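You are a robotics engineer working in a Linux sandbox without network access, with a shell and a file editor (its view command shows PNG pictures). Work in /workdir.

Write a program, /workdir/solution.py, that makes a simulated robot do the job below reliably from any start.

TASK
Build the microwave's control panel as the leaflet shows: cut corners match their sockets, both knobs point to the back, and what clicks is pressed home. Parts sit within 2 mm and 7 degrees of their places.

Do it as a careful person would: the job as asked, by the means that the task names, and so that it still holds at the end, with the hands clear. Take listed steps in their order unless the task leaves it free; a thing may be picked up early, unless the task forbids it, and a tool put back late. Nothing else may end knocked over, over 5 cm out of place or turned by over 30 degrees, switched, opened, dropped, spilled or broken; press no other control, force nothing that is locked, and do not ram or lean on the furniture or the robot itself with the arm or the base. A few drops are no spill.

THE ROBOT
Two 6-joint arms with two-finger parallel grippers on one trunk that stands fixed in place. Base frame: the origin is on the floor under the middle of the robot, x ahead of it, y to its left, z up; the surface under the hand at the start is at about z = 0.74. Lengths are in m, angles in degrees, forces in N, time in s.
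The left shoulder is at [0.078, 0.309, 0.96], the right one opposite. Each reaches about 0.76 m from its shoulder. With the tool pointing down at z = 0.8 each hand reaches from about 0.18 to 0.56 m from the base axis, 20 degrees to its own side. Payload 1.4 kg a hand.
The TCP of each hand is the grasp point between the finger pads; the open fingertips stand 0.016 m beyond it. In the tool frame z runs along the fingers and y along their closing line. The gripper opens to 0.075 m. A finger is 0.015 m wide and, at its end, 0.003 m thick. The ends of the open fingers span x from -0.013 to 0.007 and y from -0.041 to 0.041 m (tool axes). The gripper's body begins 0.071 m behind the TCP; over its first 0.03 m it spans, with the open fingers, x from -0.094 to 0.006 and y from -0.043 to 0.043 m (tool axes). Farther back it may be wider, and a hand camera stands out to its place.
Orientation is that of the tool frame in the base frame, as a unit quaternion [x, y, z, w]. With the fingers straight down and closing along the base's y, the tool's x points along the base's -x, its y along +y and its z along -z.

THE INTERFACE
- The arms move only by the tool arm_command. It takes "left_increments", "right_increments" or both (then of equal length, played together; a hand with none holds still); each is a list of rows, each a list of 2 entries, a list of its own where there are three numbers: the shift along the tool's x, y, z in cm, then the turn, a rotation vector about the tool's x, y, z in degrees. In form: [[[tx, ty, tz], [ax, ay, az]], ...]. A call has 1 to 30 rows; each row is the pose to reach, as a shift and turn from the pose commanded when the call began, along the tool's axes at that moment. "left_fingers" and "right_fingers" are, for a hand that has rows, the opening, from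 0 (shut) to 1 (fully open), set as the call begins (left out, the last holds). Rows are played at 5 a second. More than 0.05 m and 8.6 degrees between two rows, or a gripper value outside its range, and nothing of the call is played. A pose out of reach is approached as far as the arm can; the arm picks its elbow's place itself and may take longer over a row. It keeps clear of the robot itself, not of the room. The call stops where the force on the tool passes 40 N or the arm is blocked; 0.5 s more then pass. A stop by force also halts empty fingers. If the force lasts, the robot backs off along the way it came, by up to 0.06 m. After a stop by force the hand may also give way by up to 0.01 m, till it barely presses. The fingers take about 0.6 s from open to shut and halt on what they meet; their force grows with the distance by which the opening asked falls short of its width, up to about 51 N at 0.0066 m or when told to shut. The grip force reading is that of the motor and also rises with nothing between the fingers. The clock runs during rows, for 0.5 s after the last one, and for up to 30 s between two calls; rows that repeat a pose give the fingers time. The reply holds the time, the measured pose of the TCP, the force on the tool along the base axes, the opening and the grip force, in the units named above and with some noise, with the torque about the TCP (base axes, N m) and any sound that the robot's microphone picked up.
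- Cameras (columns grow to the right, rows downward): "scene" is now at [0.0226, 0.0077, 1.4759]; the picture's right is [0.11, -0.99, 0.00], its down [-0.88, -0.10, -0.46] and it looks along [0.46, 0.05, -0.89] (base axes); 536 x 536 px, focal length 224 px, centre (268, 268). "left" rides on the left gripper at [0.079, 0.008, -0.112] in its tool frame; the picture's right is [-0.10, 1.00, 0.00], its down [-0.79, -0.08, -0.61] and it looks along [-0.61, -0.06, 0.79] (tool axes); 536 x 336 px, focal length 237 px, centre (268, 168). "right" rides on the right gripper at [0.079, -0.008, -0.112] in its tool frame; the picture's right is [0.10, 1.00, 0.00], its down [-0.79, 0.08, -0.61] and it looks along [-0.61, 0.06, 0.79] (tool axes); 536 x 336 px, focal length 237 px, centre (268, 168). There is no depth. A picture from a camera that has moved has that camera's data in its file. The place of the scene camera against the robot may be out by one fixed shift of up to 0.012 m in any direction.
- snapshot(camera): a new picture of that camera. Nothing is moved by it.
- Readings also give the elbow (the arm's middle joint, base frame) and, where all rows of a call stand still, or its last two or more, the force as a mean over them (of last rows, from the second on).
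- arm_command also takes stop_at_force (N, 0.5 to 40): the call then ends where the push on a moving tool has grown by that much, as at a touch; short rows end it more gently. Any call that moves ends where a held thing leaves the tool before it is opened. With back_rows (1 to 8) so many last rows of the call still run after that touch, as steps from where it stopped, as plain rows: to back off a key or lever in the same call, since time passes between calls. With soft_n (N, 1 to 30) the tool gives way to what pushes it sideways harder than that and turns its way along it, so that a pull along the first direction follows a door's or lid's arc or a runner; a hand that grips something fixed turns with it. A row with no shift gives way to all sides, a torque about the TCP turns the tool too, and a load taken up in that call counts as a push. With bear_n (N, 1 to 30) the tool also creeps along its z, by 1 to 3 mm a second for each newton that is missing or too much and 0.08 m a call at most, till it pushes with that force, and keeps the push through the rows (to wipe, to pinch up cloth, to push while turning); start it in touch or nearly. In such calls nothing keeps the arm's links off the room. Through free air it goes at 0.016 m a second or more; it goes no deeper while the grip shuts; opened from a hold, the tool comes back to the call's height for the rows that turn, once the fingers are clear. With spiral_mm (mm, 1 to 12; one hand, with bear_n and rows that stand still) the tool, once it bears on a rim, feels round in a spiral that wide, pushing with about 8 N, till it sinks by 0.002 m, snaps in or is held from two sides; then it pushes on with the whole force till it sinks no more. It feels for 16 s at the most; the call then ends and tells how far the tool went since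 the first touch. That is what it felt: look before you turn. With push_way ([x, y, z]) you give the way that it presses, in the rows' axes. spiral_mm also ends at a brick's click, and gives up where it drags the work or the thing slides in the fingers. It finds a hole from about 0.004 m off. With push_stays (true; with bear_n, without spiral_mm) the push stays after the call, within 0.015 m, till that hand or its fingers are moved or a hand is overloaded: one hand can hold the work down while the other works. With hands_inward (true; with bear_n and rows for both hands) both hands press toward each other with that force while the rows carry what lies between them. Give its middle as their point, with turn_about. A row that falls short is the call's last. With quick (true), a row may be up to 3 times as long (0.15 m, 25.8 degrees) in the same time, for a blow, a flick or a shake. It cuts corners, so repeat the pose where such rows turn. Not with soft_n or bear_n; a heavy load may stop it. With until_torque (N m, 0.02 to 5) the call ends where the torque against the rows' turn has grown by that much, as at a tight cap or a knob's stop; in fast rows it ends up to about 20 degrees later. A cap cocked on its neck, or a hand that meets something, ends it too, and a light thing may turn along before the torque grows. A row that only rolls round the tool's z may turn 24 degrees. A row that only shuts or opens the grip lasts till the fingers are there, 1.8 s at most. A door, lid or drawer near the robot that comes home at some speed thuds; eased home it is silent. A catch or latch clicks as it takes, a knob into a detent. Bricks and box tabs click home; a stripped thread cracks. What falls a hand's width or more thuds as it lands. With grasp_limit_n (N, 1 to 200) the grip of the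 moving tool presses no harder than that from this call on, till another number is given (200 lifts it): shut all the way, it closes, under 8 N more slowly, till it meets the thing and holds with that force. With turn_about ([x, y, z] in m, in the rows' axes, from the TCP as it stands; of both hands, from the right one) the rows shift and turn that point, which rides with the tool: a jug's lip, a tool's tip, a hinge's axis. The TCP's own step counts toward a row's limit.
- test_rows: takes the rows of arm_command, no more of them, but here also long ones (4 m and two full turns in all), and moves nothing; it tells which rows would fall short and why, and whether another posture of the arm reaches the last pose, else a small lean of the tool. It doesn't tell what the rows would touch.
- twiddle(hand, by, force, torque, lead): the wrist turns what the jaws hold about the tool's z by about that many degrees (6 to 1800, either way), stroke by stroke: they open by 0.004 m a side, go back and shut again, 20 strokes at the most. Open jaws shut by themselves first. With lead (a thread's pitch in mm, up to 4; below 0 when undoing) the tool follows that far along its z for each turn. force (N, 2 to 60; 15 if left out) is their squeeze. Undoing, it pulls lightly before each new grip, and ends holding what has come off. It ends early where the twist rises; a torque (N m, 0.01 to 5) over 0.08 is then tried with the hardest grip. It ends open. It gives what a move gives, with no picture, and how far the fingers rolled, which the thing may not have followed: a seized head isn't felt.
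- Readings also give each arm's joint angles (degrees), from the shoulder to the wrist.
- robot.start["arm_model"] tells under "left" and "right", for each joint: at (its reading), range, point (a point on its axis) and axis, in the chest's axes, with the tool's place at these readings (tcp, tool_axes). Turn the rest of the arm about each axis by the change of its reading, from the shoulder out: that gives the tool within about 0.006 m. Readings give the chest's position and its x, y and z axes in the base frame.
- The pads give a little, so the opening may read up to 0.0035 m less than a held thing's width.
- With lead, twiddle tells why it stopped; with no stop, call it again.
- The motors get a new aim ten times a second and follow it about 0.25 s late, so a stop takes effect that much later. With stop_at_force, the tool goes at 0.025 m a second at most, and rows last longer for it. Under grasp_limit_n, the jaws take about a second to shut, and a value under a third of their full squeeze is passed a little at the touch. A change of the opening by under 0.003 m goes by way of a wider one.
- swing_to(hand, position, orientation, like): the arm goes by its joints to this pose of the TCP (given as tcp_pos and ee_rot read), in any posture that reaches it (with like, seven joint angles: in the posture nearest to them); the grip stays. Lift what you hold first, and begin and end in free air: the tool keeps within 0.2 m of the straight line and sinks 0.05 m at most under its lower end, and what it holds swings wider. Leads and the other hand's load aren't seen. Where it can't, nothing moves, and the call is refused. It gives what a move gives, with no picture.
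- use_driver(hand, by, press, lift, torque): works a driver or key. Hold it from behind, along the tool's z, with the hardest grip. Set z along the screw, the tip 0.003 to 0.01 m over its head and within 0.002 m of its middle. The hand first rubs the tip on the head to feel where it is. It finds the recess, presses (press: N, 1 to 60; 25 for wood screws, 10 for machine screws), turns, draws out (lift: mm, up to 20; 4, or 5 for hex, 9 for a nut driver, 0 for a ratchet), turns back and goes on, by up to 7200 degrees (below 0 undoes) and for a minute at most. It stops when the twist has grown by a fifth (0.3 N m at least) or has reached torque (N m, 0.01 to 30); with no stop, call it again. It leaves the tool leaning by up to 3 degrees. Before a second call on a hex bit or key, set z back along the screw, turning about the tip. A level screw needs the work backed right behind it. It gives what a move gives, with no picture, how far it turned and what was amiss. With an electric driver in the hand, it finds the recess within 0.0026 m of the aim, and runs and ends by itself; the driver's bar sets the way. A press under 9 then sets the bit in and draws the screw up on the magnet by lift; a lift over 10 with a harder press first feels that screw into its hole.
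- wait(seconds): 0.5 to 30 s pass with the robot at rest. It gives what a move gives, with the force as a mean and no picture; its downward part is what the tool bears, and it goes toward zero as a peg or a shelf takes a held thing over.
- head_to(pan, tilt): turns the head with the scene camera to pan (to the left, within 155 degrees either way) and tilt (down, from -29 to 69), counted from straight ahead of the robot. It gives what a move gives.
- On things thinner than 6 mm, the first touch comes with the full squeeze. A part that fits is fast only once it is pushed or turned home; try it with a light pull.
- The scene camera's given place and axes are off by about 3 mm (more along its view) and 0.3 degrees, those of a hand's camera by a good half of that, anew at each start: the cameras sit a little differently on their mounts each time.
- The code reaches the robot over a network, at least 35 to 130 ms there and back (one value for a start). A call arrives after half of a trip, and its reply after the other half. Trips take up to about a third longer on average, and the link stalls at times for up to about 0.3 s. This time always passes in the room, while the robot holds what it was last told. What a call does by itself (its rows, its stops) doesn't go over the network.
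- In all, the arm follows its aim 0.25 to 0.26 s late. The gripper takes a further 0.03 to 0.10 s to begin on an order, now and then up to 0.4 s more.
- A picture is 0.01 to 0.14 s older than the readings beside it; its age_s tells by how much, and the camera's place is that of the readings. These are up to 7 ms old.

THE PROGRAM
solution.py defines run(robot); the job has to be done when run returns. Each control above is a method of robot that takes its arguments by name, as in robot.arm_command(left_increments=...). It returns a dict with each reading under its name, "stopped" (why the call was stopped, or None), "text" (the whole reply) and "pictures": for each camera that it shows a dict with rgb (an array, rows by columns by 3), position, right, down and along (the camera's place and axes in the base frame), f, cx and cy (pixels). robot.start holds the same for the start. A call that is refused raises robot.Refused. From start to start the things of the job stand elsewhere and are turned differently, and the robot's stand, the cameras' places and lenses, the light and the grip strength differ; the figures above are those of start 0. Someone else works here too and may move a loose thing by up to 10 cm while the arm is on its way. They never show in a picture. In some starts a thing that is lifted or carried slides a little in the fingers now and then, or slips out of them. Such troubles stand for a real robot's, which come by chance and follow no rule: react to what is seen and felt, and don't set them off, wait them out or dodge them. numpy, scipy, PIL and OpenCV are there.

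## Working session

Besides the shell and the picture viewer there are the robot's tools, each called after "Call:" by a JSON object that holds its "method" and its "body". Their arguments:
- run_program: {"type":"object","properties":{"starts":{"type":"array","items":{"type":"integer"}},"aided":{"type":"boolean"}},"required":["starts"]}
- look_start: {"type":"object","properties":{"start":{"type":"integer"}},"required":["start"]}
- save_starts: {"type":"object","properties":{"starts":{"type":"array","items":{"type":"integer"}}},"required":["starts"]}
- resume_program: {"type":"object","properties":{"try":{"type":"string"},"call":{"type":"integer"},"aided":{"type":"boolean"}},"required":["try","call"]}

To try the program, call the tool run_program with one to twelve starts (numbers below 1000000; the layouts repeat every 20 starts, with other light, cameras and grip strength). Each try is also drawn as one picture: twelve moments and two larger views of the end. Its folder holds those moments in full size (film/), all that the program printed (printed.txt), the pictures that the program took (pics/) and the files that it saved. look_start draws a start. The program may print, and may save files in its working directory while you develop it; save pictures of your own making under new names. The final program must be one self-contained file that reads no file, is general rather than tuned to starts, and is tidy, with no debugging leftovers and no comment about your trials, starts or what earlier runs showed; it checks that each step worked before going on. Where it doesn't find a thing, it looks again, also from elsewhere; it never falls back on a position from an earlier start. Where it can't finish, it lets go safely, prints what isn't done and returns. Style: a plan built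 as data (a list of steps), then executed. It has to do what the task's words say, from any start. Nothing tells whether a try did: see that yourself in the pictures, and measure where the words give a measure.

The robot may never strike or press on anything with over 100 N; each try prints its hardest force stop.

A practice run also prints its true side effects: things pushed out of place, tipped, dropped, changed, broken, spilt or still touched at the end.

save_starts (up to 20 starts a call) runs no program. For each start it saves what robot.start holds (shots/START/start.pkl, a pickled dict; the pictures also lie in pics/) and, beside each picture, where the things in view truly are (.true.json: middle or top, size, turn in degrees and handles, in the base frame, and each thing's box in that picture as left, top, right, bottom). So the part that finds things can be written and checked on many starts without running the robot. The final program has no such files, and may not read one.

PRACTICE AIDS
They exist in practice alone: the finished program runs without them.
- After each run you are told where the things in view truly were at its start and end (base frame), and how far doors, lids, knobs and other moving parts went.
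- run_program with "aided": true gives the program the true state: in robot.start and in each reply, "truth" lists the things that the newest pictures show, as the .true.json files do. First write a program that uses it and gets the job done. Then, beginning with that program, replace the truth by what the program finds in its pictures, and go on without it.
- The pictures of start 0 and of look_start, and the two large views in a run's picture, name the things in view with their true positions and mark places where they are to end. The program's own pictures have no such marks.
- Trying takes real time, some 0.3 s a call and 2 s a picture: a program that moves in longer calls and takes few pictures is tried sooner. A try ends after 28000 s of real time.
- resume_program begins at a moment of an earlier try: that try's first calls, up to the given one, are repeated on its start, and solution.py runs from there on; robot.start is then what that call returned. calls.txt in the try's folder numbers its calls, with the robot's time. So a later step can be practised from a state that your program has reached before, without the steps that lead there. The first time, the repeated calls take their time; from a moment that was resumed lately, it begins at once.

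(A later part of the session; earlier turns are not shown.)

```bash
cd /workdir && cat src/a_*.py src/b_*.py src/c_*.py
```

```text
"""Builds the microwave's control panel with two arms and their hand cameras.

Lengths are in mm and angles in degrees. The world frame is the base frame, lowered to the table top.
A pose is a 4 x 4 matrix. A part's frame has its origin under the part's middle; on the finished panel
its x runs from left to right and its y points to the back.
"""
from dataclasses import dataclass, field

import cv2
import numpy as np
from scipy.spatial.transform import Rotation

# ---------------------------------------------------------------- geometry

UP = np.array([0.0, 0.0, 1.0])


def rot(vector):
    return Rotation.from_rotvec(np.reshape(vector, (-1, 3)), degrees=True).as_matrix().reshape(np.shape(vector) + (3,))


def turn(axis, angle):
    """Rotations about the x, y or z axis (0, 1, 2); the angle may be an array."""
    angle = np.radians(angle)
    R = np.zeros(np.shape(angle) + (3, 3))
    i, j = (axis + 1) % 3, (axis + 2) % 3
    R[..., axis, axis] = 1
    R[..., i, i] = R[..., j, j] = np.cos(angle)
    R[..., j, i] = np.sin(angle)
    R[..., i, j] = -R[..., j, i]
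    return R


def frame(p=(0, 0, 0), R=None, yaw=0.0):
    R = turn(2, yaw) if R is None else R
    T = np.zeros(np.broadcast_shapes(np.shape(p)[:-1], R.shape[:-2]) + (4, 4))
    T[..., :3, :3], T[..., :3, 3], T[..., 3, 3] = R, p, 1
    return T


def inv(T):
    R = np.swapaxes(T[..., :3, :3], -1, -2)
    return frame(-(R @ T[..., :3, 3:])[..., 0], R)


def apply(T, X):
    X = np.asarray(X, float)
    return X @ np.swapaxes(T[..., :3, :3], -1, -2) + (T[..., None, :3, 3] if X.ndim > 1 else T[..., :3, 3])


def nudge(d):
    """The pose for a shift and a rotation vector."""
    d = np.asarray(d, float)
    return frame(d[..., :3], rot(d[..., 3:]))


def gap(A, B):
    """The shift and rotation vector from pose A to pose B, along A's axes."""
    D = inv(A) @ B
    vector = Rotation.from_matrix(D[..., :3, :3].reshape(-1, 3, 3)).as_rotvec(degrees=True)
    return np.concatenate([D[..., :3, 3], vector.reshape(D.shape[:-2] + (3,))], -1)


def carry_over(T):
    """The matrix that turns a small nudge of the frame T into the same motion as a nudge of its parent frame."""
    R = T[:3, :3]
    return np.block([[R, np.radians(np.cross(T[:3, 3], R.T).T)], [np.zeros((3, 3)), R]])


def raised(T, height):
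    return frame(np.multiply.outer(height, UP)) @ T


def yaw_of(T):
    return np.degrees(np.arctan2(T[..., 1, 0], T[..., 0, 0]))


def tilt_of(T):
    return np.degrees(np.arccos(np.clip(T[..., 2, 2], -1, 1)))


def level(T, z=0.0):
    return frame([T[0, 3], T[1, 3], z], yaw=yaw_of(T))


def apart(A, B):
    return np.linalg.norm(A[..., :2, 3] - B[..., :2, 3], axis=-1)


def wrap(angle, period=360.0):
    return (angle + period / 2) % period - period / 2


def unit(v):
    return v / np.maximum(np.linalg.norm(v, axis=-1, keepdims=True), 1e-9)


def pointing(heading, pitch):
    """Tool axes with the fingers down, the camera looking along the heading and the fingers lifted toward it by the pitch."""
    return turn(2, heading) @ turn(1, 180 - np.asarray(pitch, float))


# ---------------------------------------------------------------- shapes

PAINT = dict(table=(105, 122, 148), board=(35, 125, 55), cream=(205, 195, 175), steel=(140, 138, 130),
             black=(50, 50, 52), white=(215, 212, 205), red=(205, 40, 40), green=(35, 140, 50), pane=(65, 95, 65),
             orange=(205, 120, 35), brown=(115, 70, 45), wood=(160, 110, 70), blue=(45, 95, 175),
             zinc=(150, 143, 115), brass=(150, 125, 50), fascia=(185, 185, 185))
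PAINTS = list(PAINT)
RGB = np.array(list(PAINT.values()), float)


def rect(width, depth, cut=0.0, at=(0, 0)):
    x, y = width / 2, depth / 2
    corner = [(x, y - cut), (x - cut, y)] if cut else [(x, y)]
    return np.array([(-x, -y), (x, -y), *corner, (-x, y)]) + at


def span(x0, x1, y0, y1):
    return rect(abs(x1 - x0), abs(y1 - y0), at=((x0 + x1) / 2, (y0 + y1) / 2))


def disc(diameter, at=(0, 0), corners=16):
    angle = np.arange(corners) * 2 * np.pi / corners
    return diameter / 2 * np.c_[np.cos(angle), np.sin(angle)] + at


def grown(outline, by):
    after = unit(np.roll(outline, -1, 0) - outline)[:, ::-1] * [1, -1]
    before = np.roll(after, 1, 0)
    return outline + by * (before + after) / (1 + (before * after).sum(1))[:, None]


def prism(outline, z0, z1, paint, top=None, T=np.eye(4)):
    """A convex solid: its lower corners, its upper corners and its paint."""
    top = outline if top is None else top
    return apply(T, np.c_[outline, np.full(len(top), z0)]), apply(T, np.c_[top, np.full(len(top), z1)]), paint


def decal(outline, z, paint):
    return prism(outline, z - 0.2, z + 0.05, paint)


def ring(inner, outer, z0, z1, paint):
    return [prism(np.array([outer[i - 1], outer[i], inner[i], inner[i - 1]]), z0, z1, paint) for i in range(len(inner))]


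class Shape:
    """Convex solids, with their faces for casting rays and points along their edges for fitting."""

    def __init__(self, solids, step=1.5):
        normals, offsets, paints, self.first, points = [], [], [], [], []
        for low, high, paint in solids:
            n = len(low)
            sides = unit(np.cross(np.roll(low, -1, 0) - low, high - low))
            top = unit(np.cross(high, np.roll(high, -1, 0)).sum(0))
            self.first.append(len(normals))
            normals += [*sides, top, -top]
            offsets += [*(sides * low).sum(1), top @ high[0], -top @ low[0]]
            paints += [PAINTS.index(paint)] * (n + 2)
            for i in range(n if step else 0):
                j = (i + 1) % n
                for a, b, other, rounded in ((low[i], low[j], -top, 0), (high[i], high[j], top, 0), (low[j], high[j], sides[j], n > 12)):
                    count = int(np.linalg.norm(b - a) / step + 0.61)
                    points += [np.r_[a + (b - a) * (k + 0.5) / count, unit(b - a), sides[i], other, rounded] for k in range(count)]
        self.solids, self.normals, self.offsets, self.paints = solids, np.array(normals), np.array(offsets), np.array(paints)
        self.points, self.tangents, self.face_a, self.face_b, rounded = np.hsplit(np.reshape(points, (-1, 13)), [3, 6, 9, 12])
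        self.rounded = rounded[:, 0] > 0
        self.corners = np.vstack([np.vstack(solid[:2]) for solid in solids])

    def cast(self, T, rays):
        """Depth and face at which a camera's rays meet the shape, posed at T before it (inf and -1 for a miss)."""
        slope = (self.normals @ T[:3, :3].T).astype('f4') @ rays.T.astype('f4')
        slope[slope == 0] = 1e-9
        meet = (self.offsets - self.normals @ inv(T)[:3, 3]).astype('f4')[:, None] / slope
        enter = np.where(slope < 0, meet, np.float32(-1e9))
        near = np.maximum.reduceat(enter, self.first)
        far = np.minimum.reduceat(np.where(slope > 0, meet, np.float32(1e9)), self.first)
        depth = np.where((near < far) & (near > 0), near, np.inf).min(0)
        return depth, np.where(np.isfinite(depth), (enter == depth).argmax(0), -1)


# ---------------------------------------------------------------- the parts, the board and the hand


@dataclass(eq=False)
class Kind:
    """A sort of part. A grip is (x, y, heading, width); tip is the fingertips' height above the part's foot."""
    name: str
    colour: str
    shape: Shape
    period: float
    grips: list
    tip: float

    def __post_init__(self):
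        self.size = np.ptp(self.shape.corners, axis=0)


def box_grips(width, depth):
    return [(0, 0, 90, width), (0, 0, -90, width), (0, 0, 0, depth), (0, 0, 180, depth)]


def round_grips(diameter):
    return [(0, 0, heading, diameter) for heading in range(-150, 181, 30)]


def shafted(outline, paint):
    return Shape([prism(outline, 0, 15.9, paint), prism(disc(11.3), 15.9, 17.7, 'brass'), prism(disc(5.6), 15.9, 34, 'steel')])


def capped(base, shoulder, cap, height, paint, marks=()):
    return Shape([prism(base, 0, shoulder, paint), prism(cap, shoulder, height - 1.5, paint),
                  prism(cap, height - 1.5, height, paint, grown(cap, -1.5)), *marks])


def knob(diameter):
    pointer = span(-1, 1, 0.15 * diameter, 0.46 * diameter)
    return Shape([prism(disc(diameter, corners=32), 0, 17, 'white'), decal(pointer, 17, 'black')])


def fascia():
    def block(x0, x1, y0, y1, z0=13.2):
        return prism(span(x0, x1, y0, y1), z0, 16, 'fascia')

    solids, x = [block(-160, 160, -29.1, -27, 0), block(-160, 160, 27, 29.1, 0)], -160
    for at, width, depth in ((-114, 43.6, 19.7), (-44, 8, 8), (14, 8, 8), (74, 14.8, 20.7), (98, 14.8, 20.7), (126, 19.7, 27.8)):
        left, right = at - width / 2, at + width / 2
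        solids += [block(x, left, -27, 27), block(left, right, depth / 2, 27), block(left, right, -27, -depth / 2)]
        x = right
    return Shape(solids + [block(x, 160, -27, 27)], 2.5)


def fuse():
    lying = frame([0, 0, 3], turn(0, 90))
    return Shape([prism(disc(6), -10, 10, 'white', T=lying), prism(disc(6.2), 10, 16, 'steel', T=lying),
                  prism(disc(6.2), -16, -10, 'steel', T=lying)], 1.0)


def board():
    solids = [prism(rect(329.1, 67.3), -BOARD_TOP, -1.4, 'black'), prism(rect(319.2, 57.5), -1.4, 0, 'board')]
    for x, outline in ((-114, rect(50, 28, 7)), (-74, rect(16, 22, 5)), (-44, rect(30, 34, 8)), (14, rect(42, 42, 10)),
                       (50, disc(16)), (74, rect(12, 20)), (98, rect(12, 20)), (126, rect(24, 34))):
        solids += ring(grown(outline, 0.67) + (x, 0), grown(outline, 2.6) + (x, 0), 0, RIM, 'cream')
    for x in (-151, 151):
        solids += [prism(disc(11.1, (x, 0)), 0, 7.5, 'cream'), prism(disc(6, (x, 0)), 7.5, 18, 'cream')]
    return Shape(solids, 2.5)


def fingers(opening, step=0.0):
    solids = []
    for side in (-1, 1):
        tip, middle, root = (span(x0, x1, side * (opening / 2 + y0), side * (opening / 2 + y1))
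                             for x0, x1, y0, y1 in ((-7, 4.6, 0.4, 3.3), (-25.6, 6.9, -0.4, 6.9), (-73, 7.3, 6.2, 22.3)))
        solids += [prism(middle, -14, 16, 'black', tip), prism(root, -52, -14, 'black', middle)]
    return Shape(solids, step)


def palm(opening):
    half = opening / 2
    return Shape([prism(span(-100, 9, -max(48, half + 24), max(48, half + 24)), -110, -60, 'black')]
                 + [prism(span(-80, 8, side * (half + 4), side * (half + 24)), -60, -52, 'black') for side in (-1, 1)], 0)


BOARD_TOP, RIM, GROOVE = 16.6, 4.75, 12.0
BOARD = board()
CLIPS = Shape([prism(span(-22.5, -13.5, side * y0, side * y1), 0, top, 'steel')
               for side in (-1, 1) for y0, y1, top in ((9, 15, 12.5), (16.5, 18.5, 7))], 0)
BOLT_TABS = Shape([prism(rect(376, 26), -BOARD_TOP, -8, 'black')], 0)
STRIPES = [decal(rect(11, 1.5, at=(0, y)), 31, 'white') for y in (-4, 0, 4)]

FUSE = Kind('fuse', 'white', fuse(), 180, [(0, 0, 0, 32), (0, 0, 180, 32)], 0.8)
BLOCK = Kind('grooved block', 'warm', Shape([prism(rect(40, 16), 0, 14, 'wood')]), 180, [], 0)
BUZZER = Kind('buzzer', 'dark', Shape([prism(disc(16, corners=24), 0, 13, 'black'), decal(disc(3, corners=8), 13, 'steel')], 1.0),
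              30, round_grips(16), 6.5)
RELAY = Kind('relay', 'warm', Shape([prism(rect(16, 22, 5.1), 0, 16.4, 'orange')], 1.0), 360, box_grips(16, 22), 7.5)
DISPLAY = Kind('display module', 'blue', Shape([prism(rect(50, 28, 7), 0, 16.4, 'blue'), decal(rect(38, 16), 16.4, 'black')]),
               360, box_grips(50, 28), 7.5)
TIMER = Kind('timer', 'zinc', shafted(rect(42, 42, 10), 'zinc'), 360, box_grips(42, 42), 7.5)
SELECTOR = Kind('selector', 'warm', shafted(rect(30, 34, 8), 'brown'), 360, box_grips(30, 34), 7.5)
SWITCH = Kind('microswitch', 'dark', Shape([prism(rect(12, 20), 0, 13.4, 'black'), prism(rect(4, 6), 13.4, 16, 'white')], 1.0),
              180, box_grips(12, 20), 6.5)
PLUNGER = Kind('door plunger', 'dark', capped(rect(24, 34), 18, rect(18.7, 26.7), 31, 'black', STRIPES), 180, box_grips(24, 34), 8)
START_KEY = Kind('start keycap', 'green', capped(rect(17, 25), 8.7, rect(13.7, 19.8), 22, 'green'), 180, box_grips(13.7, 19.8), 12)
STOP_KEY = Kind('stop keycap', 'red', capped(rect(17, 25), 8.7, rect(13.7, 19.8), 22, 'red'), 180, box_grips(13.7, 19.8), 12)
FASCIA = Kind('fascia', 'white', fascia(), 360, [(x, 0, heading, 58) for x in (-40, 0, 40) for heading in (0, 180)], 4)
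BEZEL = Kind('bezel', 'dark', Shape(ring(rect(42.8, 18.3), rect(52, 28), 3.1, 11, 'black') + [prism(rect(42.8, 18.3), 0, 3.4, 'pane')]),
             180, box_grips(52, 28), 4.8)
SMALL_KNOB = Kind('small knob', 'white', knob(28), 360, round_grips(28), 5)
LARGE_KNOB = Kind('large knob', 'white', knob(38), 360, round_grips(38), 5)
KINDS = (FUSE, BLOCK, BUZZER, RELAY, DISPLAY, TIMER, SELECTOR, SWITCH, PLUNGER, START_KEY, STOP_KEY, FASCIA, BEZEL, SMALL_KNOB, LARGE_KNOB)


@dataclass(eq=False)
class Thing:
    """A part in the world, with how well and from how far it was last seen."""
    kind: Kind
    pose: np.ndarray
    score: float = 1.0
    distance: float = 0.0
    fitted: bool = False
```

```bash
cd /workdir && cat src/d_*.py src/e_*.py src/f_*.py
```

```text
# ---------------------------------------------------------------- kinematics

SHOULDER_OUT, UPPER_ARM, FOREARM, FOREARM_BEND, WRIST_LINK = 20.0, 264.0, 252.2, 13.76, 74.0
WRIST_TO_TCP = np.array([44.0, 0.0, 166.3])
JOINT_LOW = np.array([-140.0, -85.0, 27.0, -86.0, -86.0, -116.0])
JOINT_HIGH = np.array([140.0, 116.0, 172.0, 86.0, 86.0, 116.0])


def forward(q):
    """The tool pose, from the point where the arm's first axis passes the shoulder's height."""
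    q = np.asarray(q, float)
    upper, fore, wrist = q[..., 1], q[..., 1] + q[..., 2] - FOREARM_BEND, q[..., 1:4].sum(-1)
    p = UPPER_ARM * turn(1, upper)[..., 2] + FOREARM * turn(1, fore)[..., 2] + WRIST_LINK * turn(1, wrist)[..., 2]
    R = turn(1, wrist) @ turn(0, q[..., 4]) @ turn(2, q[..., 5])
    return frame(yaw=q[..., 0]) @ frame(p + [SHOULDER_OUT, 0, 0] + R @ WRIST_TO_TCP, R)


def inverse(T):
    """The joint angles for tool poses; the elbow's is below its limit where the arm is too short."""
    centre = T[..., :3, 3] - T[..., :3, :3] @ WRIST_TO_TCP
    azimuth = np.degrees(np.arctan2(centre[..., 1], centre[..., 0]))
    R = turn(2, -azimuth) @ T[..., :3, :3]
    wrist = np.arctan2(R[..., 0, 2], R[..., 2, 2]) % (2 * np.pi)
    out = np.hypot(centre[..., 0], centre[..., 1]) - SHOULDER_OUT - WRIST_LINK * np.sin(wrist)
    up = centre[..., 2] - WRIST_LINK * np.cos(wrist)
    cosine = (out ** 2 + up ** 2 - UPPER_ARM ** 2 - FOREARM ** 2) / (2 * UPPER_ARM * FOREARM)
    bend = np.arccos(np.clip(cosine, -1, 1))
    upper = np.arctan2(out, up) - np.arctan2(FOREARM * np.sin(bend), UPPER_ARM + FOREARM * np.cos(bend))
    elbow = bend + np.radians(FOREARM_BEND)
    side, roll = -np.arcsin(np.clip(R[..., 1, 2], -1, 1)), np.arctan2(R[..., 1, 0], R[..., 1, 1])
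    return np.degrees(np.stack([np.radians(azimuth), upper, elbow, wrist - upper - elbow, side, roll], -1))


def jacobian(q):
    """Shift and turn of the tool along the base's axes for a degree of each joint."""
    T = forward(q)
    local = gap(T, forward(q + 0.01 * np.eye(6))) * 100
    return np.vstack([T[:3, :3] @ local[:, :3].T, T[:3, :3] @ local[:, 3:].T])


# ---------------------------------------------------------------- fitting shapes to pictures


def sample(image, uv):
    uv = uv.astype('f4')
    return cv2.remap(image, uv[..., 0], uv[..., 1], cv2.INTER_LINEAR, borderMode=cv2.BORDER_REPLICATE)


def tone(rgb):
    """Brightness, warmth and greenness, all as logarithms."""
    r, g, b = np.moveaxis(np.log(rgb + 8.0), -1, 0)
    return np.stack([(r + g + b) / 3, r - b, g - (r + b) / 2], -1).astype('f4')


def knowledge(*sigmas):
    return np.diag(np.array(sigmas, float) ** -2)


class View:
    """A picture with the world pose of its camera and the shapes (in the camera's frame) that always block it."""

    def __init__(self, picture, pose, blockers=()):
        self.rgb = np.asarray(picture['rgb'])[:, :, :3].astype('f4')
        self.focus, self.centre = picture['f'], np.array([picture['cx'], picture['cy']]) - 0.5
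        self.size = np.array(self.rgb.shape[1::-1])
        self.tone = tone(self.rgb)
        self.pose, self.blockers = pose, list(blockers)

    def project(self, P):
        return P[..., :2] / np.maximum(P[..., 2:], 1.0) * self.focus + self.centre

    def pixel(self, X):
        return self.project(apply(inv(self.pose), X))

    def rays(self, uv):
        return np.concatenate([(uv - self.centre) / self.focus, np.ones_like(uv[..., :1])], -1)

    def ground(self, uv, height):
        """Where the rays through these pixels come down to that height."""
        rays = self.rays(np.asarray(uv, float)) @ self.pose[:3, :3].T
        return self.pose[:3, 3] + rays * (height - self.pose[2, 3]) / np.minimum(rays[..., 2:], -1e-3)

    def inside(self, uv, margin=3):
        return ((uv > margin) & (uv < self.size - 1 - margin)).all(-1)

    def cover(self, shapes, margin=0):
        """The pixels of shapes that are posed in the camera's frame."""
        mask = np.zeros(self.rgb.shape[:2], 'u1')
        for shape, T in shapes:
            for low, high, _ in shape.solids:
                P = apply(T, np.vstack([low, high]))
                if P[:, 2].max() > 10:
                    uv = self.project(np.c_[P[:, :2], np.maximum(P[:, 2], 10)])
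                    cv2.fillConvexPoly(mask, cv2.convexHull(np.round(uv * 8).astype('i4')), 1, shift=3)
        return cv2.dilate(mask, np.ones((2 * margin + 1,) * 2, 'u1')) > 0


class Edges:
    """The edge points that a view shows of a shape at T before the camera, and how they move with a nudge of T."""

    def __init__(self, view, shape, T, blockers=(), margin=3):
        eye = inv(T)[:3, 3] - shape.points
        a, b = (eye * shape.face_a).sum(1) > 0, (eye * shape.face_b).sum(1) > 0
        P = apply(T, shape.points)
        uv = view.project(P)
        normal = unit(view.project(P + shape.tangents @ T[:3, :3].T) - uv)[:, ::-1] * [1, -1]
        index = np.flatnonzero(np.where(shape.rounded, a != b, a | b) & (P[:, 2] > 20) & view.inside(uv, margin))
        index = index[shape.cast(T, view.rays(uv[index]))[0] > P[index, 2] - 0.4]
        for other, pose in blockers:
            near = view.project(apply(pose, other.corners))
            suspect = index[((uv[index] > near.min(0) - 3) & (uv[index] < near.max(0) + 3)).all(1)]
            for side in (-2, 2) if len(suspect) else ():
                depth = other.cast(pose, view.rays(uv[suspect] + side * normal[suspect]))[0]
                index = np.setdiff1d(index, suspect[depth < P[suspect, 2] - 1])
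        faces = np.array([shape.cast(T, view.rays(uv[index] + side * normal[index]))[1] for side in (-0.8, 0.8)])
        paints = np.where(faces < 0, 0, shape.paints[faces])
        creased = (paints[0] > 0) & ((shape.normals[faces[0]] * shape.normals[faces[1]]).sum(1) < 0.8)
        keep = (paints[0] != paints[1]) | creased
        self.index, self.paints = index[keep], paints[:, keep]
        self.P, self.uv, self.normal = P[self.index], uv[self.index], normal[self.index]
        self.painted = self.paints[0] != self.paints[1]
        slope = np.c_[self.normal, -(self.normal * self.P[:, :2]).sum(1) / self.P[:, 2]] * view.focus / self.P[:, 2:] @ T[:3, :3]
        self.J = np.c_[slope, np.radians(np.cross(shape.points[self.index], slope))]

    def steps(self, view, reach, by_paint):
        """For each point, the four strongest colour steps across the edge: their distances in pixels and their weights."""
        along = np.arange(-reach - 1, reach + 1.01, 0.5)
        line = self.uv[:, None] + along[:, None] * self.normal[:, None]
        sideways = (self.normal[:, ::-1] * [1, -1])[:, None]
        profile = sum(sample(view.rgb, line + k * sideways) for k in (-1, 0, 1)) / 3
        change = profile[:, 3:] + profile[:, 2:-1] - profile[:, 1:-2] - profile[:, :-3]
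        if by_paint:
            strength = np.maximum((change * unit(RGB[self.paints[1]] - RGB[self.paints[0]])[:, None]).sum(2), 0)
        else:
            strength = np.linalg.norm(change, axis=2)
        before, peak, after = strength[:, :-2], strength[:, 1:-1], strength[:, 2:]
        at = along[2:-3] + 0.25 + 0.25 * (before - after) / np.minimum(before + after - 2 * peak, -1e-6)
        peak = np.where((peak > before) & (peak >= after), peak, 0)
        best = np.argsort(-peak, 1)[:, :4]
        weight = np.minimum(np.take_along_axis(peak, best, 1) / 40, 1) ** 2 * np.where(self.painted, 1, 0.5)[:, None]
        return np.take_along_axis(at, best, 1).clip(-reach - 1, reach + 1), weight


@dataclass
class Fit:
    pose: np.ndarray
    information: np.ndarray
    support: float
    count: int


def fit_edges(view, shape, T, prior, blockers=(), reaches=(4, 2.5), expected=None, by_paint=False, bias=np.zeros((6, 6))):
    """Moves the shape, posed at T before the camera, onto the picture's edges, held to the expected pose by the prior."""
    expected = T if expected is None else expected
    for reach in reaches:
        edges = Edges(view, shape, T, view.blockers + list(blockers))
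        if len(edges.uv) < 8:
            return Fit(T, np.zeros((6, 6)), 0.0, 0)
        at, weight = edges.steps(view, reach, by_paint)
        pull, move = prior @ gap(T, expected), np.zeros(6)
        for sigma in np.geomspace(reach / 2, 0.7, 6):
            share = weight * np.exp(-0.5 * ((at - (edges.J @ move)[:, None]) / sigma) ** 2)
            share /= share.sum(1, keepdims=True) + 0.15
            information = edges.J.T @ (edges.J * share.sum(1, keepdims=True)) / (2 * sigma ** 2)
            soften = np.linalg.inv(np.eye(6) + information @ bias)
            information = soften @ information
            move = np.linalg.solve(information + prior, soften @ edges.J.T @ (share * at).sum(1) / (2 * sigma ** 2) + pull)
        T = T @ nudge(move)
    counted = edges.painted if edges.painted.any() else slice(None)
    return Fit(T, information, share.sum(1)[counted].mean(), len(edges.uv))


def search_edges(view, shape, T, spread, rng, blockers=()):
    """A cross-entropy search for the pose, within that covariance of T, at which the paints change where they should."""
    edges = Edges(view, shape, T, view.blockers + list(blockers))
    chosen = rng.permutation(np.flatnonzero(edges.painted))[:300]
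    if len(chosen) < 20:
        return T
    scale = np.array([0.6, 1.2, 1.2], 'f4')
    points, normal = shape.points[edges.index[chosen]], edges.normal[chosen]
    way = unit((tone(RGB)[edges.paints[1, chosen]] - tone(RGB)[edges.paints[0, chosen]]) * scale) * scale
    mean, prior = np.zeros(6), np.linalg.inv(spread)
    for blur in (5, 4, 3, 2.5, 2, 1.5, 1, 1):
        soft = cv2.GaussianBlur(view.tone, (0, 0), blur * 0.7)
        moves = rng.multivariate_normal(mean, spread, 800)
        uv = view.project(apply(T @ nudge(moves), points))
        step = ((sample(soft, uv + blur * normal) - sample(soft, uv - blur * normal)) * way).sum(2)
        best = moves[np.argsort(0.004 * (moves @ prior * moves).sum(1) - np.tanh(step / 0.35).mean(1))[:40]]
        mean, spread = best.mean(0), np.cov(best.T) * 1.4 + 1e-6 * np.eye(6)
    return T @ nudge(mean)


# ---------------------------------------------------------------- the arms

TABLE_HEIGHT = 740.0
FULL_OPENING = 75.0
STIFFNESS = np.radians([80, 80, 80, 10, 10, 10]) * 1000
FRICTION = np.array([0.27, 0.9, 0.65, 0.4, 0.35, 0.36])
BACKLASH = np.array([0.13, 0.05, 0.0, 0.0, 0.08, 0.05])
JOINT_GRAIN = np.array([0.03, 0.06, 0.1, 0.12, 0.1, 0.25])
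# An arm's errors: joint offsets, shift and tilt of its root, nudge of its camera, backlash.
ERROR_SIGMAS = np.r_[[3.0] * 6, 5, 5, 10, 0.2, 0.2, 0.3, 0.3, 0.8, 0.15, 0.15, 0.15, [0.05] * 6]


class Trouble(Exception):
    """Something went other than planned; the step is taken up again from what can be seen."""


class Arm:
    """Moves one soft arm to world poses, allowing for its calibration errors and for the friction in its joints."""

    def __init__(self, robot, side):
        self.robot, self.side = robot, side
        start = robot.start
        first, second = 1000 * (start['chest position'] + np.array(start['arm_model'][side]['point'][:2]) @ start['chest axes'])
        self.root = frame([first[0], first[1], second[2]])
        self.outward = np.sign(first[1])
        self.errors = np.zeros(len(ERROR_SIGMAS))
        self.friction, self.sag, self.way = FRICTION.copy(), np.zeros(6), np.zeros(6)
        self.sightings, self.held, self.in_hand, self.hand_doubt = [], None, None, None
        self.read(start)
        self.aim = self.q.copy()
        picture = start['pictures'][side]
        axes = Rotation.from_matrix(np.c_[picture['right'], picture['down'], picture['along']]).as_matrix()
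        self.given_mount = inv(self.root @ forward(self.q)) @ frame(1000 * np.array(picture['position']), axes)

    def read(self, reply):
        tool = frame(1000 * np.array(reply[f'{self.side}_tcp_pos']), Rotation.from_quat(reply[f'{self.side}_ee_rot']).as_matrix())
        self.q = inverse(inv(self.root) @ tool)
        self.opening = 1000 * reply[f'{self.side}_opening']
        self.reply = reply

    def footing(self, errors):
        tilt = np.concatenate([errors[..., 6:11], np.zeros_like(errors[..., :1])], -1)
        return raised(self.root, -TABLE_HEIGHT) @ nudge(tilt)

    @staticmethod
    def true_joints(q, aim, errors):
        return q + errors[..., :6] - (BACKLASH + errors[..., 17:]) * np.tanh((aim - q) / 0.15)

    def camera_for(self, q, aim, errors):
        return self.footing(errors) @ forward(self.true_joints(q, aim, errors)) @ self.given_mount @ nudge(errors[..., 11:17])

    @property
    def joints(self):
        return self.true_joints(self.q, self.aim, self.errors)

    @property
    def mount(self):
        return self.given_mount @ nudge(self.errors[11:17])

    @property
    def pose(self):
        return self.pose_at(self.joints)

    def pose_at(self, joints):
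        return self.footing(self.errors) @ forward(joints)

    def joints_at(self, T):
        return inverse(inv(self.footing(self.errors)) @ T)

    def leeway(self, T):
        """How far the joints stay from their limits at these poses."""
        joints = self.joints_at(T)
        read = joints - self.errors[:6]
        return np.minimum(np.minimum(read, joints) - JOINT_LOW, JOINT_HIGH - read).min(-1)

    def play(self, aims, opening=None, **options):
        """Sends joint aims as rows and returns what the robot said of them."""
        said = ''
        if opening is not None:
            options[f'{self.side}_fingers'] = float(np.clip(opening / FULL_OPENING, 0, 1))
        for rows in np.array_split(np.asarray(aims), -(-len(aims) // 30)):
            reply = self.robot.arm_command(**{f'{self.side}_increments': as_rows(gap(forward(self.aim), forward(rows)))}, **options)
            self.read(reply)
            self.aim = rows[-1]
            said += reply['text']
            trace_call(self, reply)  #D
            if reply['stopped'] or 'out of reach' in reply['text']:
                self.aim, self.way = self.q.copy(), np.zeros(6)
                raise Trouble(f"the {self.side} arm was stopped: {reply['stopped'] or 'out of reach'}")
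        return said

    def follow(self, path, opening=None, pace=1.0, learn=True):
        """Goes along true joint angles, easing in and out, with each joint aimed past its goal by what friction holds back."""
        before = self.joints
        path = np.vstack([before, path])
        poses = forward(path)
        steps = gap(poses[:-1], poses[1:])
        effort = np.max([np.linalg.norm(steps[:, :3], axis=1) / 36, np.linalg.norm(steps[:, 3:], axis=1) / 5.5,
                         np.abs(np.diff(path, axis=0)).max(1) / 9], axis=0) / pace
        marks = np.r_[0, np.cumsum(effort + 1e-9)]
        count = 1
        while (strides := np.minimum(1, np.minimum(0.4 * np.arange(1, count + 1), 0.06 * 2.5 ** np.arange(count)[::-1]))).sum() < marks[-1]:
            count += 1
        times = np.cumsum(strides) / strides.sum() * marks[-1]
        path = np.stack([np.interp(times, marks, joint) for joint in path.T], -1)
        aims, aim, turned_at, way = [], self.aim, before, self.way
        for joints in path:
            moving = np.abs(joints - turned_at) > JOINT_GRAIN
            way = np.where(moving, np.sign(joints - turned_at), way)
            turned_at = np.where(moving, joints, turned_at)
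            aim = np.where(moving | (turned_at != before), joints - self.errors[:6] + self.sag + way * self.friction, aim)
            aims.append(aim)
        said = self.play(aims, opening)
        if learn:
            miss = np.where(turned_at != before, path[-1] - self.joints, 0).clip(-0.6, 0.6)
            self.friction = (self.friction + 0.06 * way * miss).clip(0.4 * FRICTION, 2 * FRICTION)
            self.sag = (self.sag + 0.3 * miss).clip(-3, 3)
        self.way = way
        return said

    def glide(self, T, opening=None, pace=0.6, learn=True):
        """Goes straight to a pose."""
        if self.leeway(T) < -4:
            raise Trouble(f'the {self.side} arm does not reach there')
        way = gap(self.pose, T)
        count = int(np.linalg.norm(way) / 10) + 1
        path = self.joints_at(self.pose @ nudge(np.outer(np.arange(1, count + 1) / count, way)))
        return self.follow(path, opening, pace, learn)

    def settle(self, T, sideways, upward):
        for _ in range(5):
            miss = self.pose[:3, 3] - T[:3, 3]
            note('  settle', miss)  #D
            if np.hypot(*miss[:2]) < sideways and abs(miss[2]) < upward:
                break
            self.glide(T)

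    def grip(self, opening, **options):
        return self.play([self.aim] * 4, opening, **options)

    def allows(self, path):
        """Whether the robot would go along these joint angles without meeting itself."""
        steps = gap(forward(self.aim), forward(path - self.errors[:6]))
        try:
            text = self.robot.test_rows(**{f'{self.side}_increments': as_rows(steps)})['text']
        except self.robot.Refused:
            return False
        DBG['calls'] += 1  #D
        if 'short' in text: note('  test', text)  #D
        return 'short' not in text

    def rest(self):
        """Takes the place where the tool is as its aim, so that it pushes on nothing."""
        tool = self.root @ forward(self.q)
        self.aim, self.way = self.q.copy(), np.zeros(6)
        try:
            self.read(self.robot.swing_to(hand=self.side, position=(tool[:3, 3] / 1000).tolist(), like=list(self.reply[f'{self.side}_joint angles']),
                                          orientation=Rotation.from_matrix(tool[:3, :3]).as_quat().tolist()))
            DBG['calls'] += 1  #D
        except self.robot.Refused as refusal:
            note('  no swing', str(refusal))  #D
            pass

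    def bear(self, force, at, rows=4):
        """Presses straight down with that force at a world point, from where the tool is now."""
        push = np.array([0, 0, -force])
        J = jacobian(self.joints)
        torque = J[:3].T @ push + np.radians(J[3:].T @ np.cross(at - self.pose[:3, 3], push))
        self.way = np.where(np.abs(torque) > 0.1, np.sign(torque), 0)
        aim = self.joints - self.errors[:6] + self.sag + np.degrees(torque) / STIFFNESS
        return self.play(np.linspace(self.aim, aim, rows + 1)[1:])


def as_rows(steps):
    return [[(step[:3] / 10).tolist(), step[3:].tolist()] for step in steps]


def calibrate(arms, board, board_sigmas, rounds):
    """Fits both arms' errors and the board's place to the sightings of the board. Returns the place and the covariance."""
    count = len(ERROR_SIGMAS)
    x = np.concatenate([arm.errors for arm in arms] + [np.zeros(3)])
    prior = knowledge(*ERROR_SIGMAS, *ERROR_SIGMAS, *board_sigmas)
    for _ in range(rounds):
        normal, slope = prior.copy(), -prior @ x
        for i, arm in enumerate(arms):
            if not arm.sightings:
                continue
            q, aim, camera, whitener = (np.array(column) for column in zip(*arm.sightings))
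            columns = np.r_[i * count + np.arange(count), 2 * count + np.arange(3)]
            trials = (x[columns] + np.vstack([np.zeros(len(columns)), 1e-3 * np.eye(len(columns))]))[:, None]
            place = board @ frame(trials[..., -3:] * [1, 1, 0], yaw=trials[..., -1])
            miss = (whitener @ gap(place @ camera, arm.camera_for(q, aim, trials[..., :count]))[..., None])[..., 0]
            size = np.linalg.norm(miss[0], axis=1, keepdims=True)
            miss /= np.sqrt(1 + (size / max(4, 2 * np.median(size))) ** 2)
            J = (miss[1:] - miss[0]).reshape(len(columns), -1) / 1e-3
            normal[np.ix_(columns, columns)] += J @ J.T
            slope[columns] -= J @ miss[0].ravel()
        x = x + np.linalg.solve(normal, slope)
    for i, arm in enumerate(arms):
        arm.errors = x[i * count:(i + 1) * count]
    return board @ frame([x[-3], x[-2], 0], yaw=x[-1]), np.linalg.inv(normal)
```

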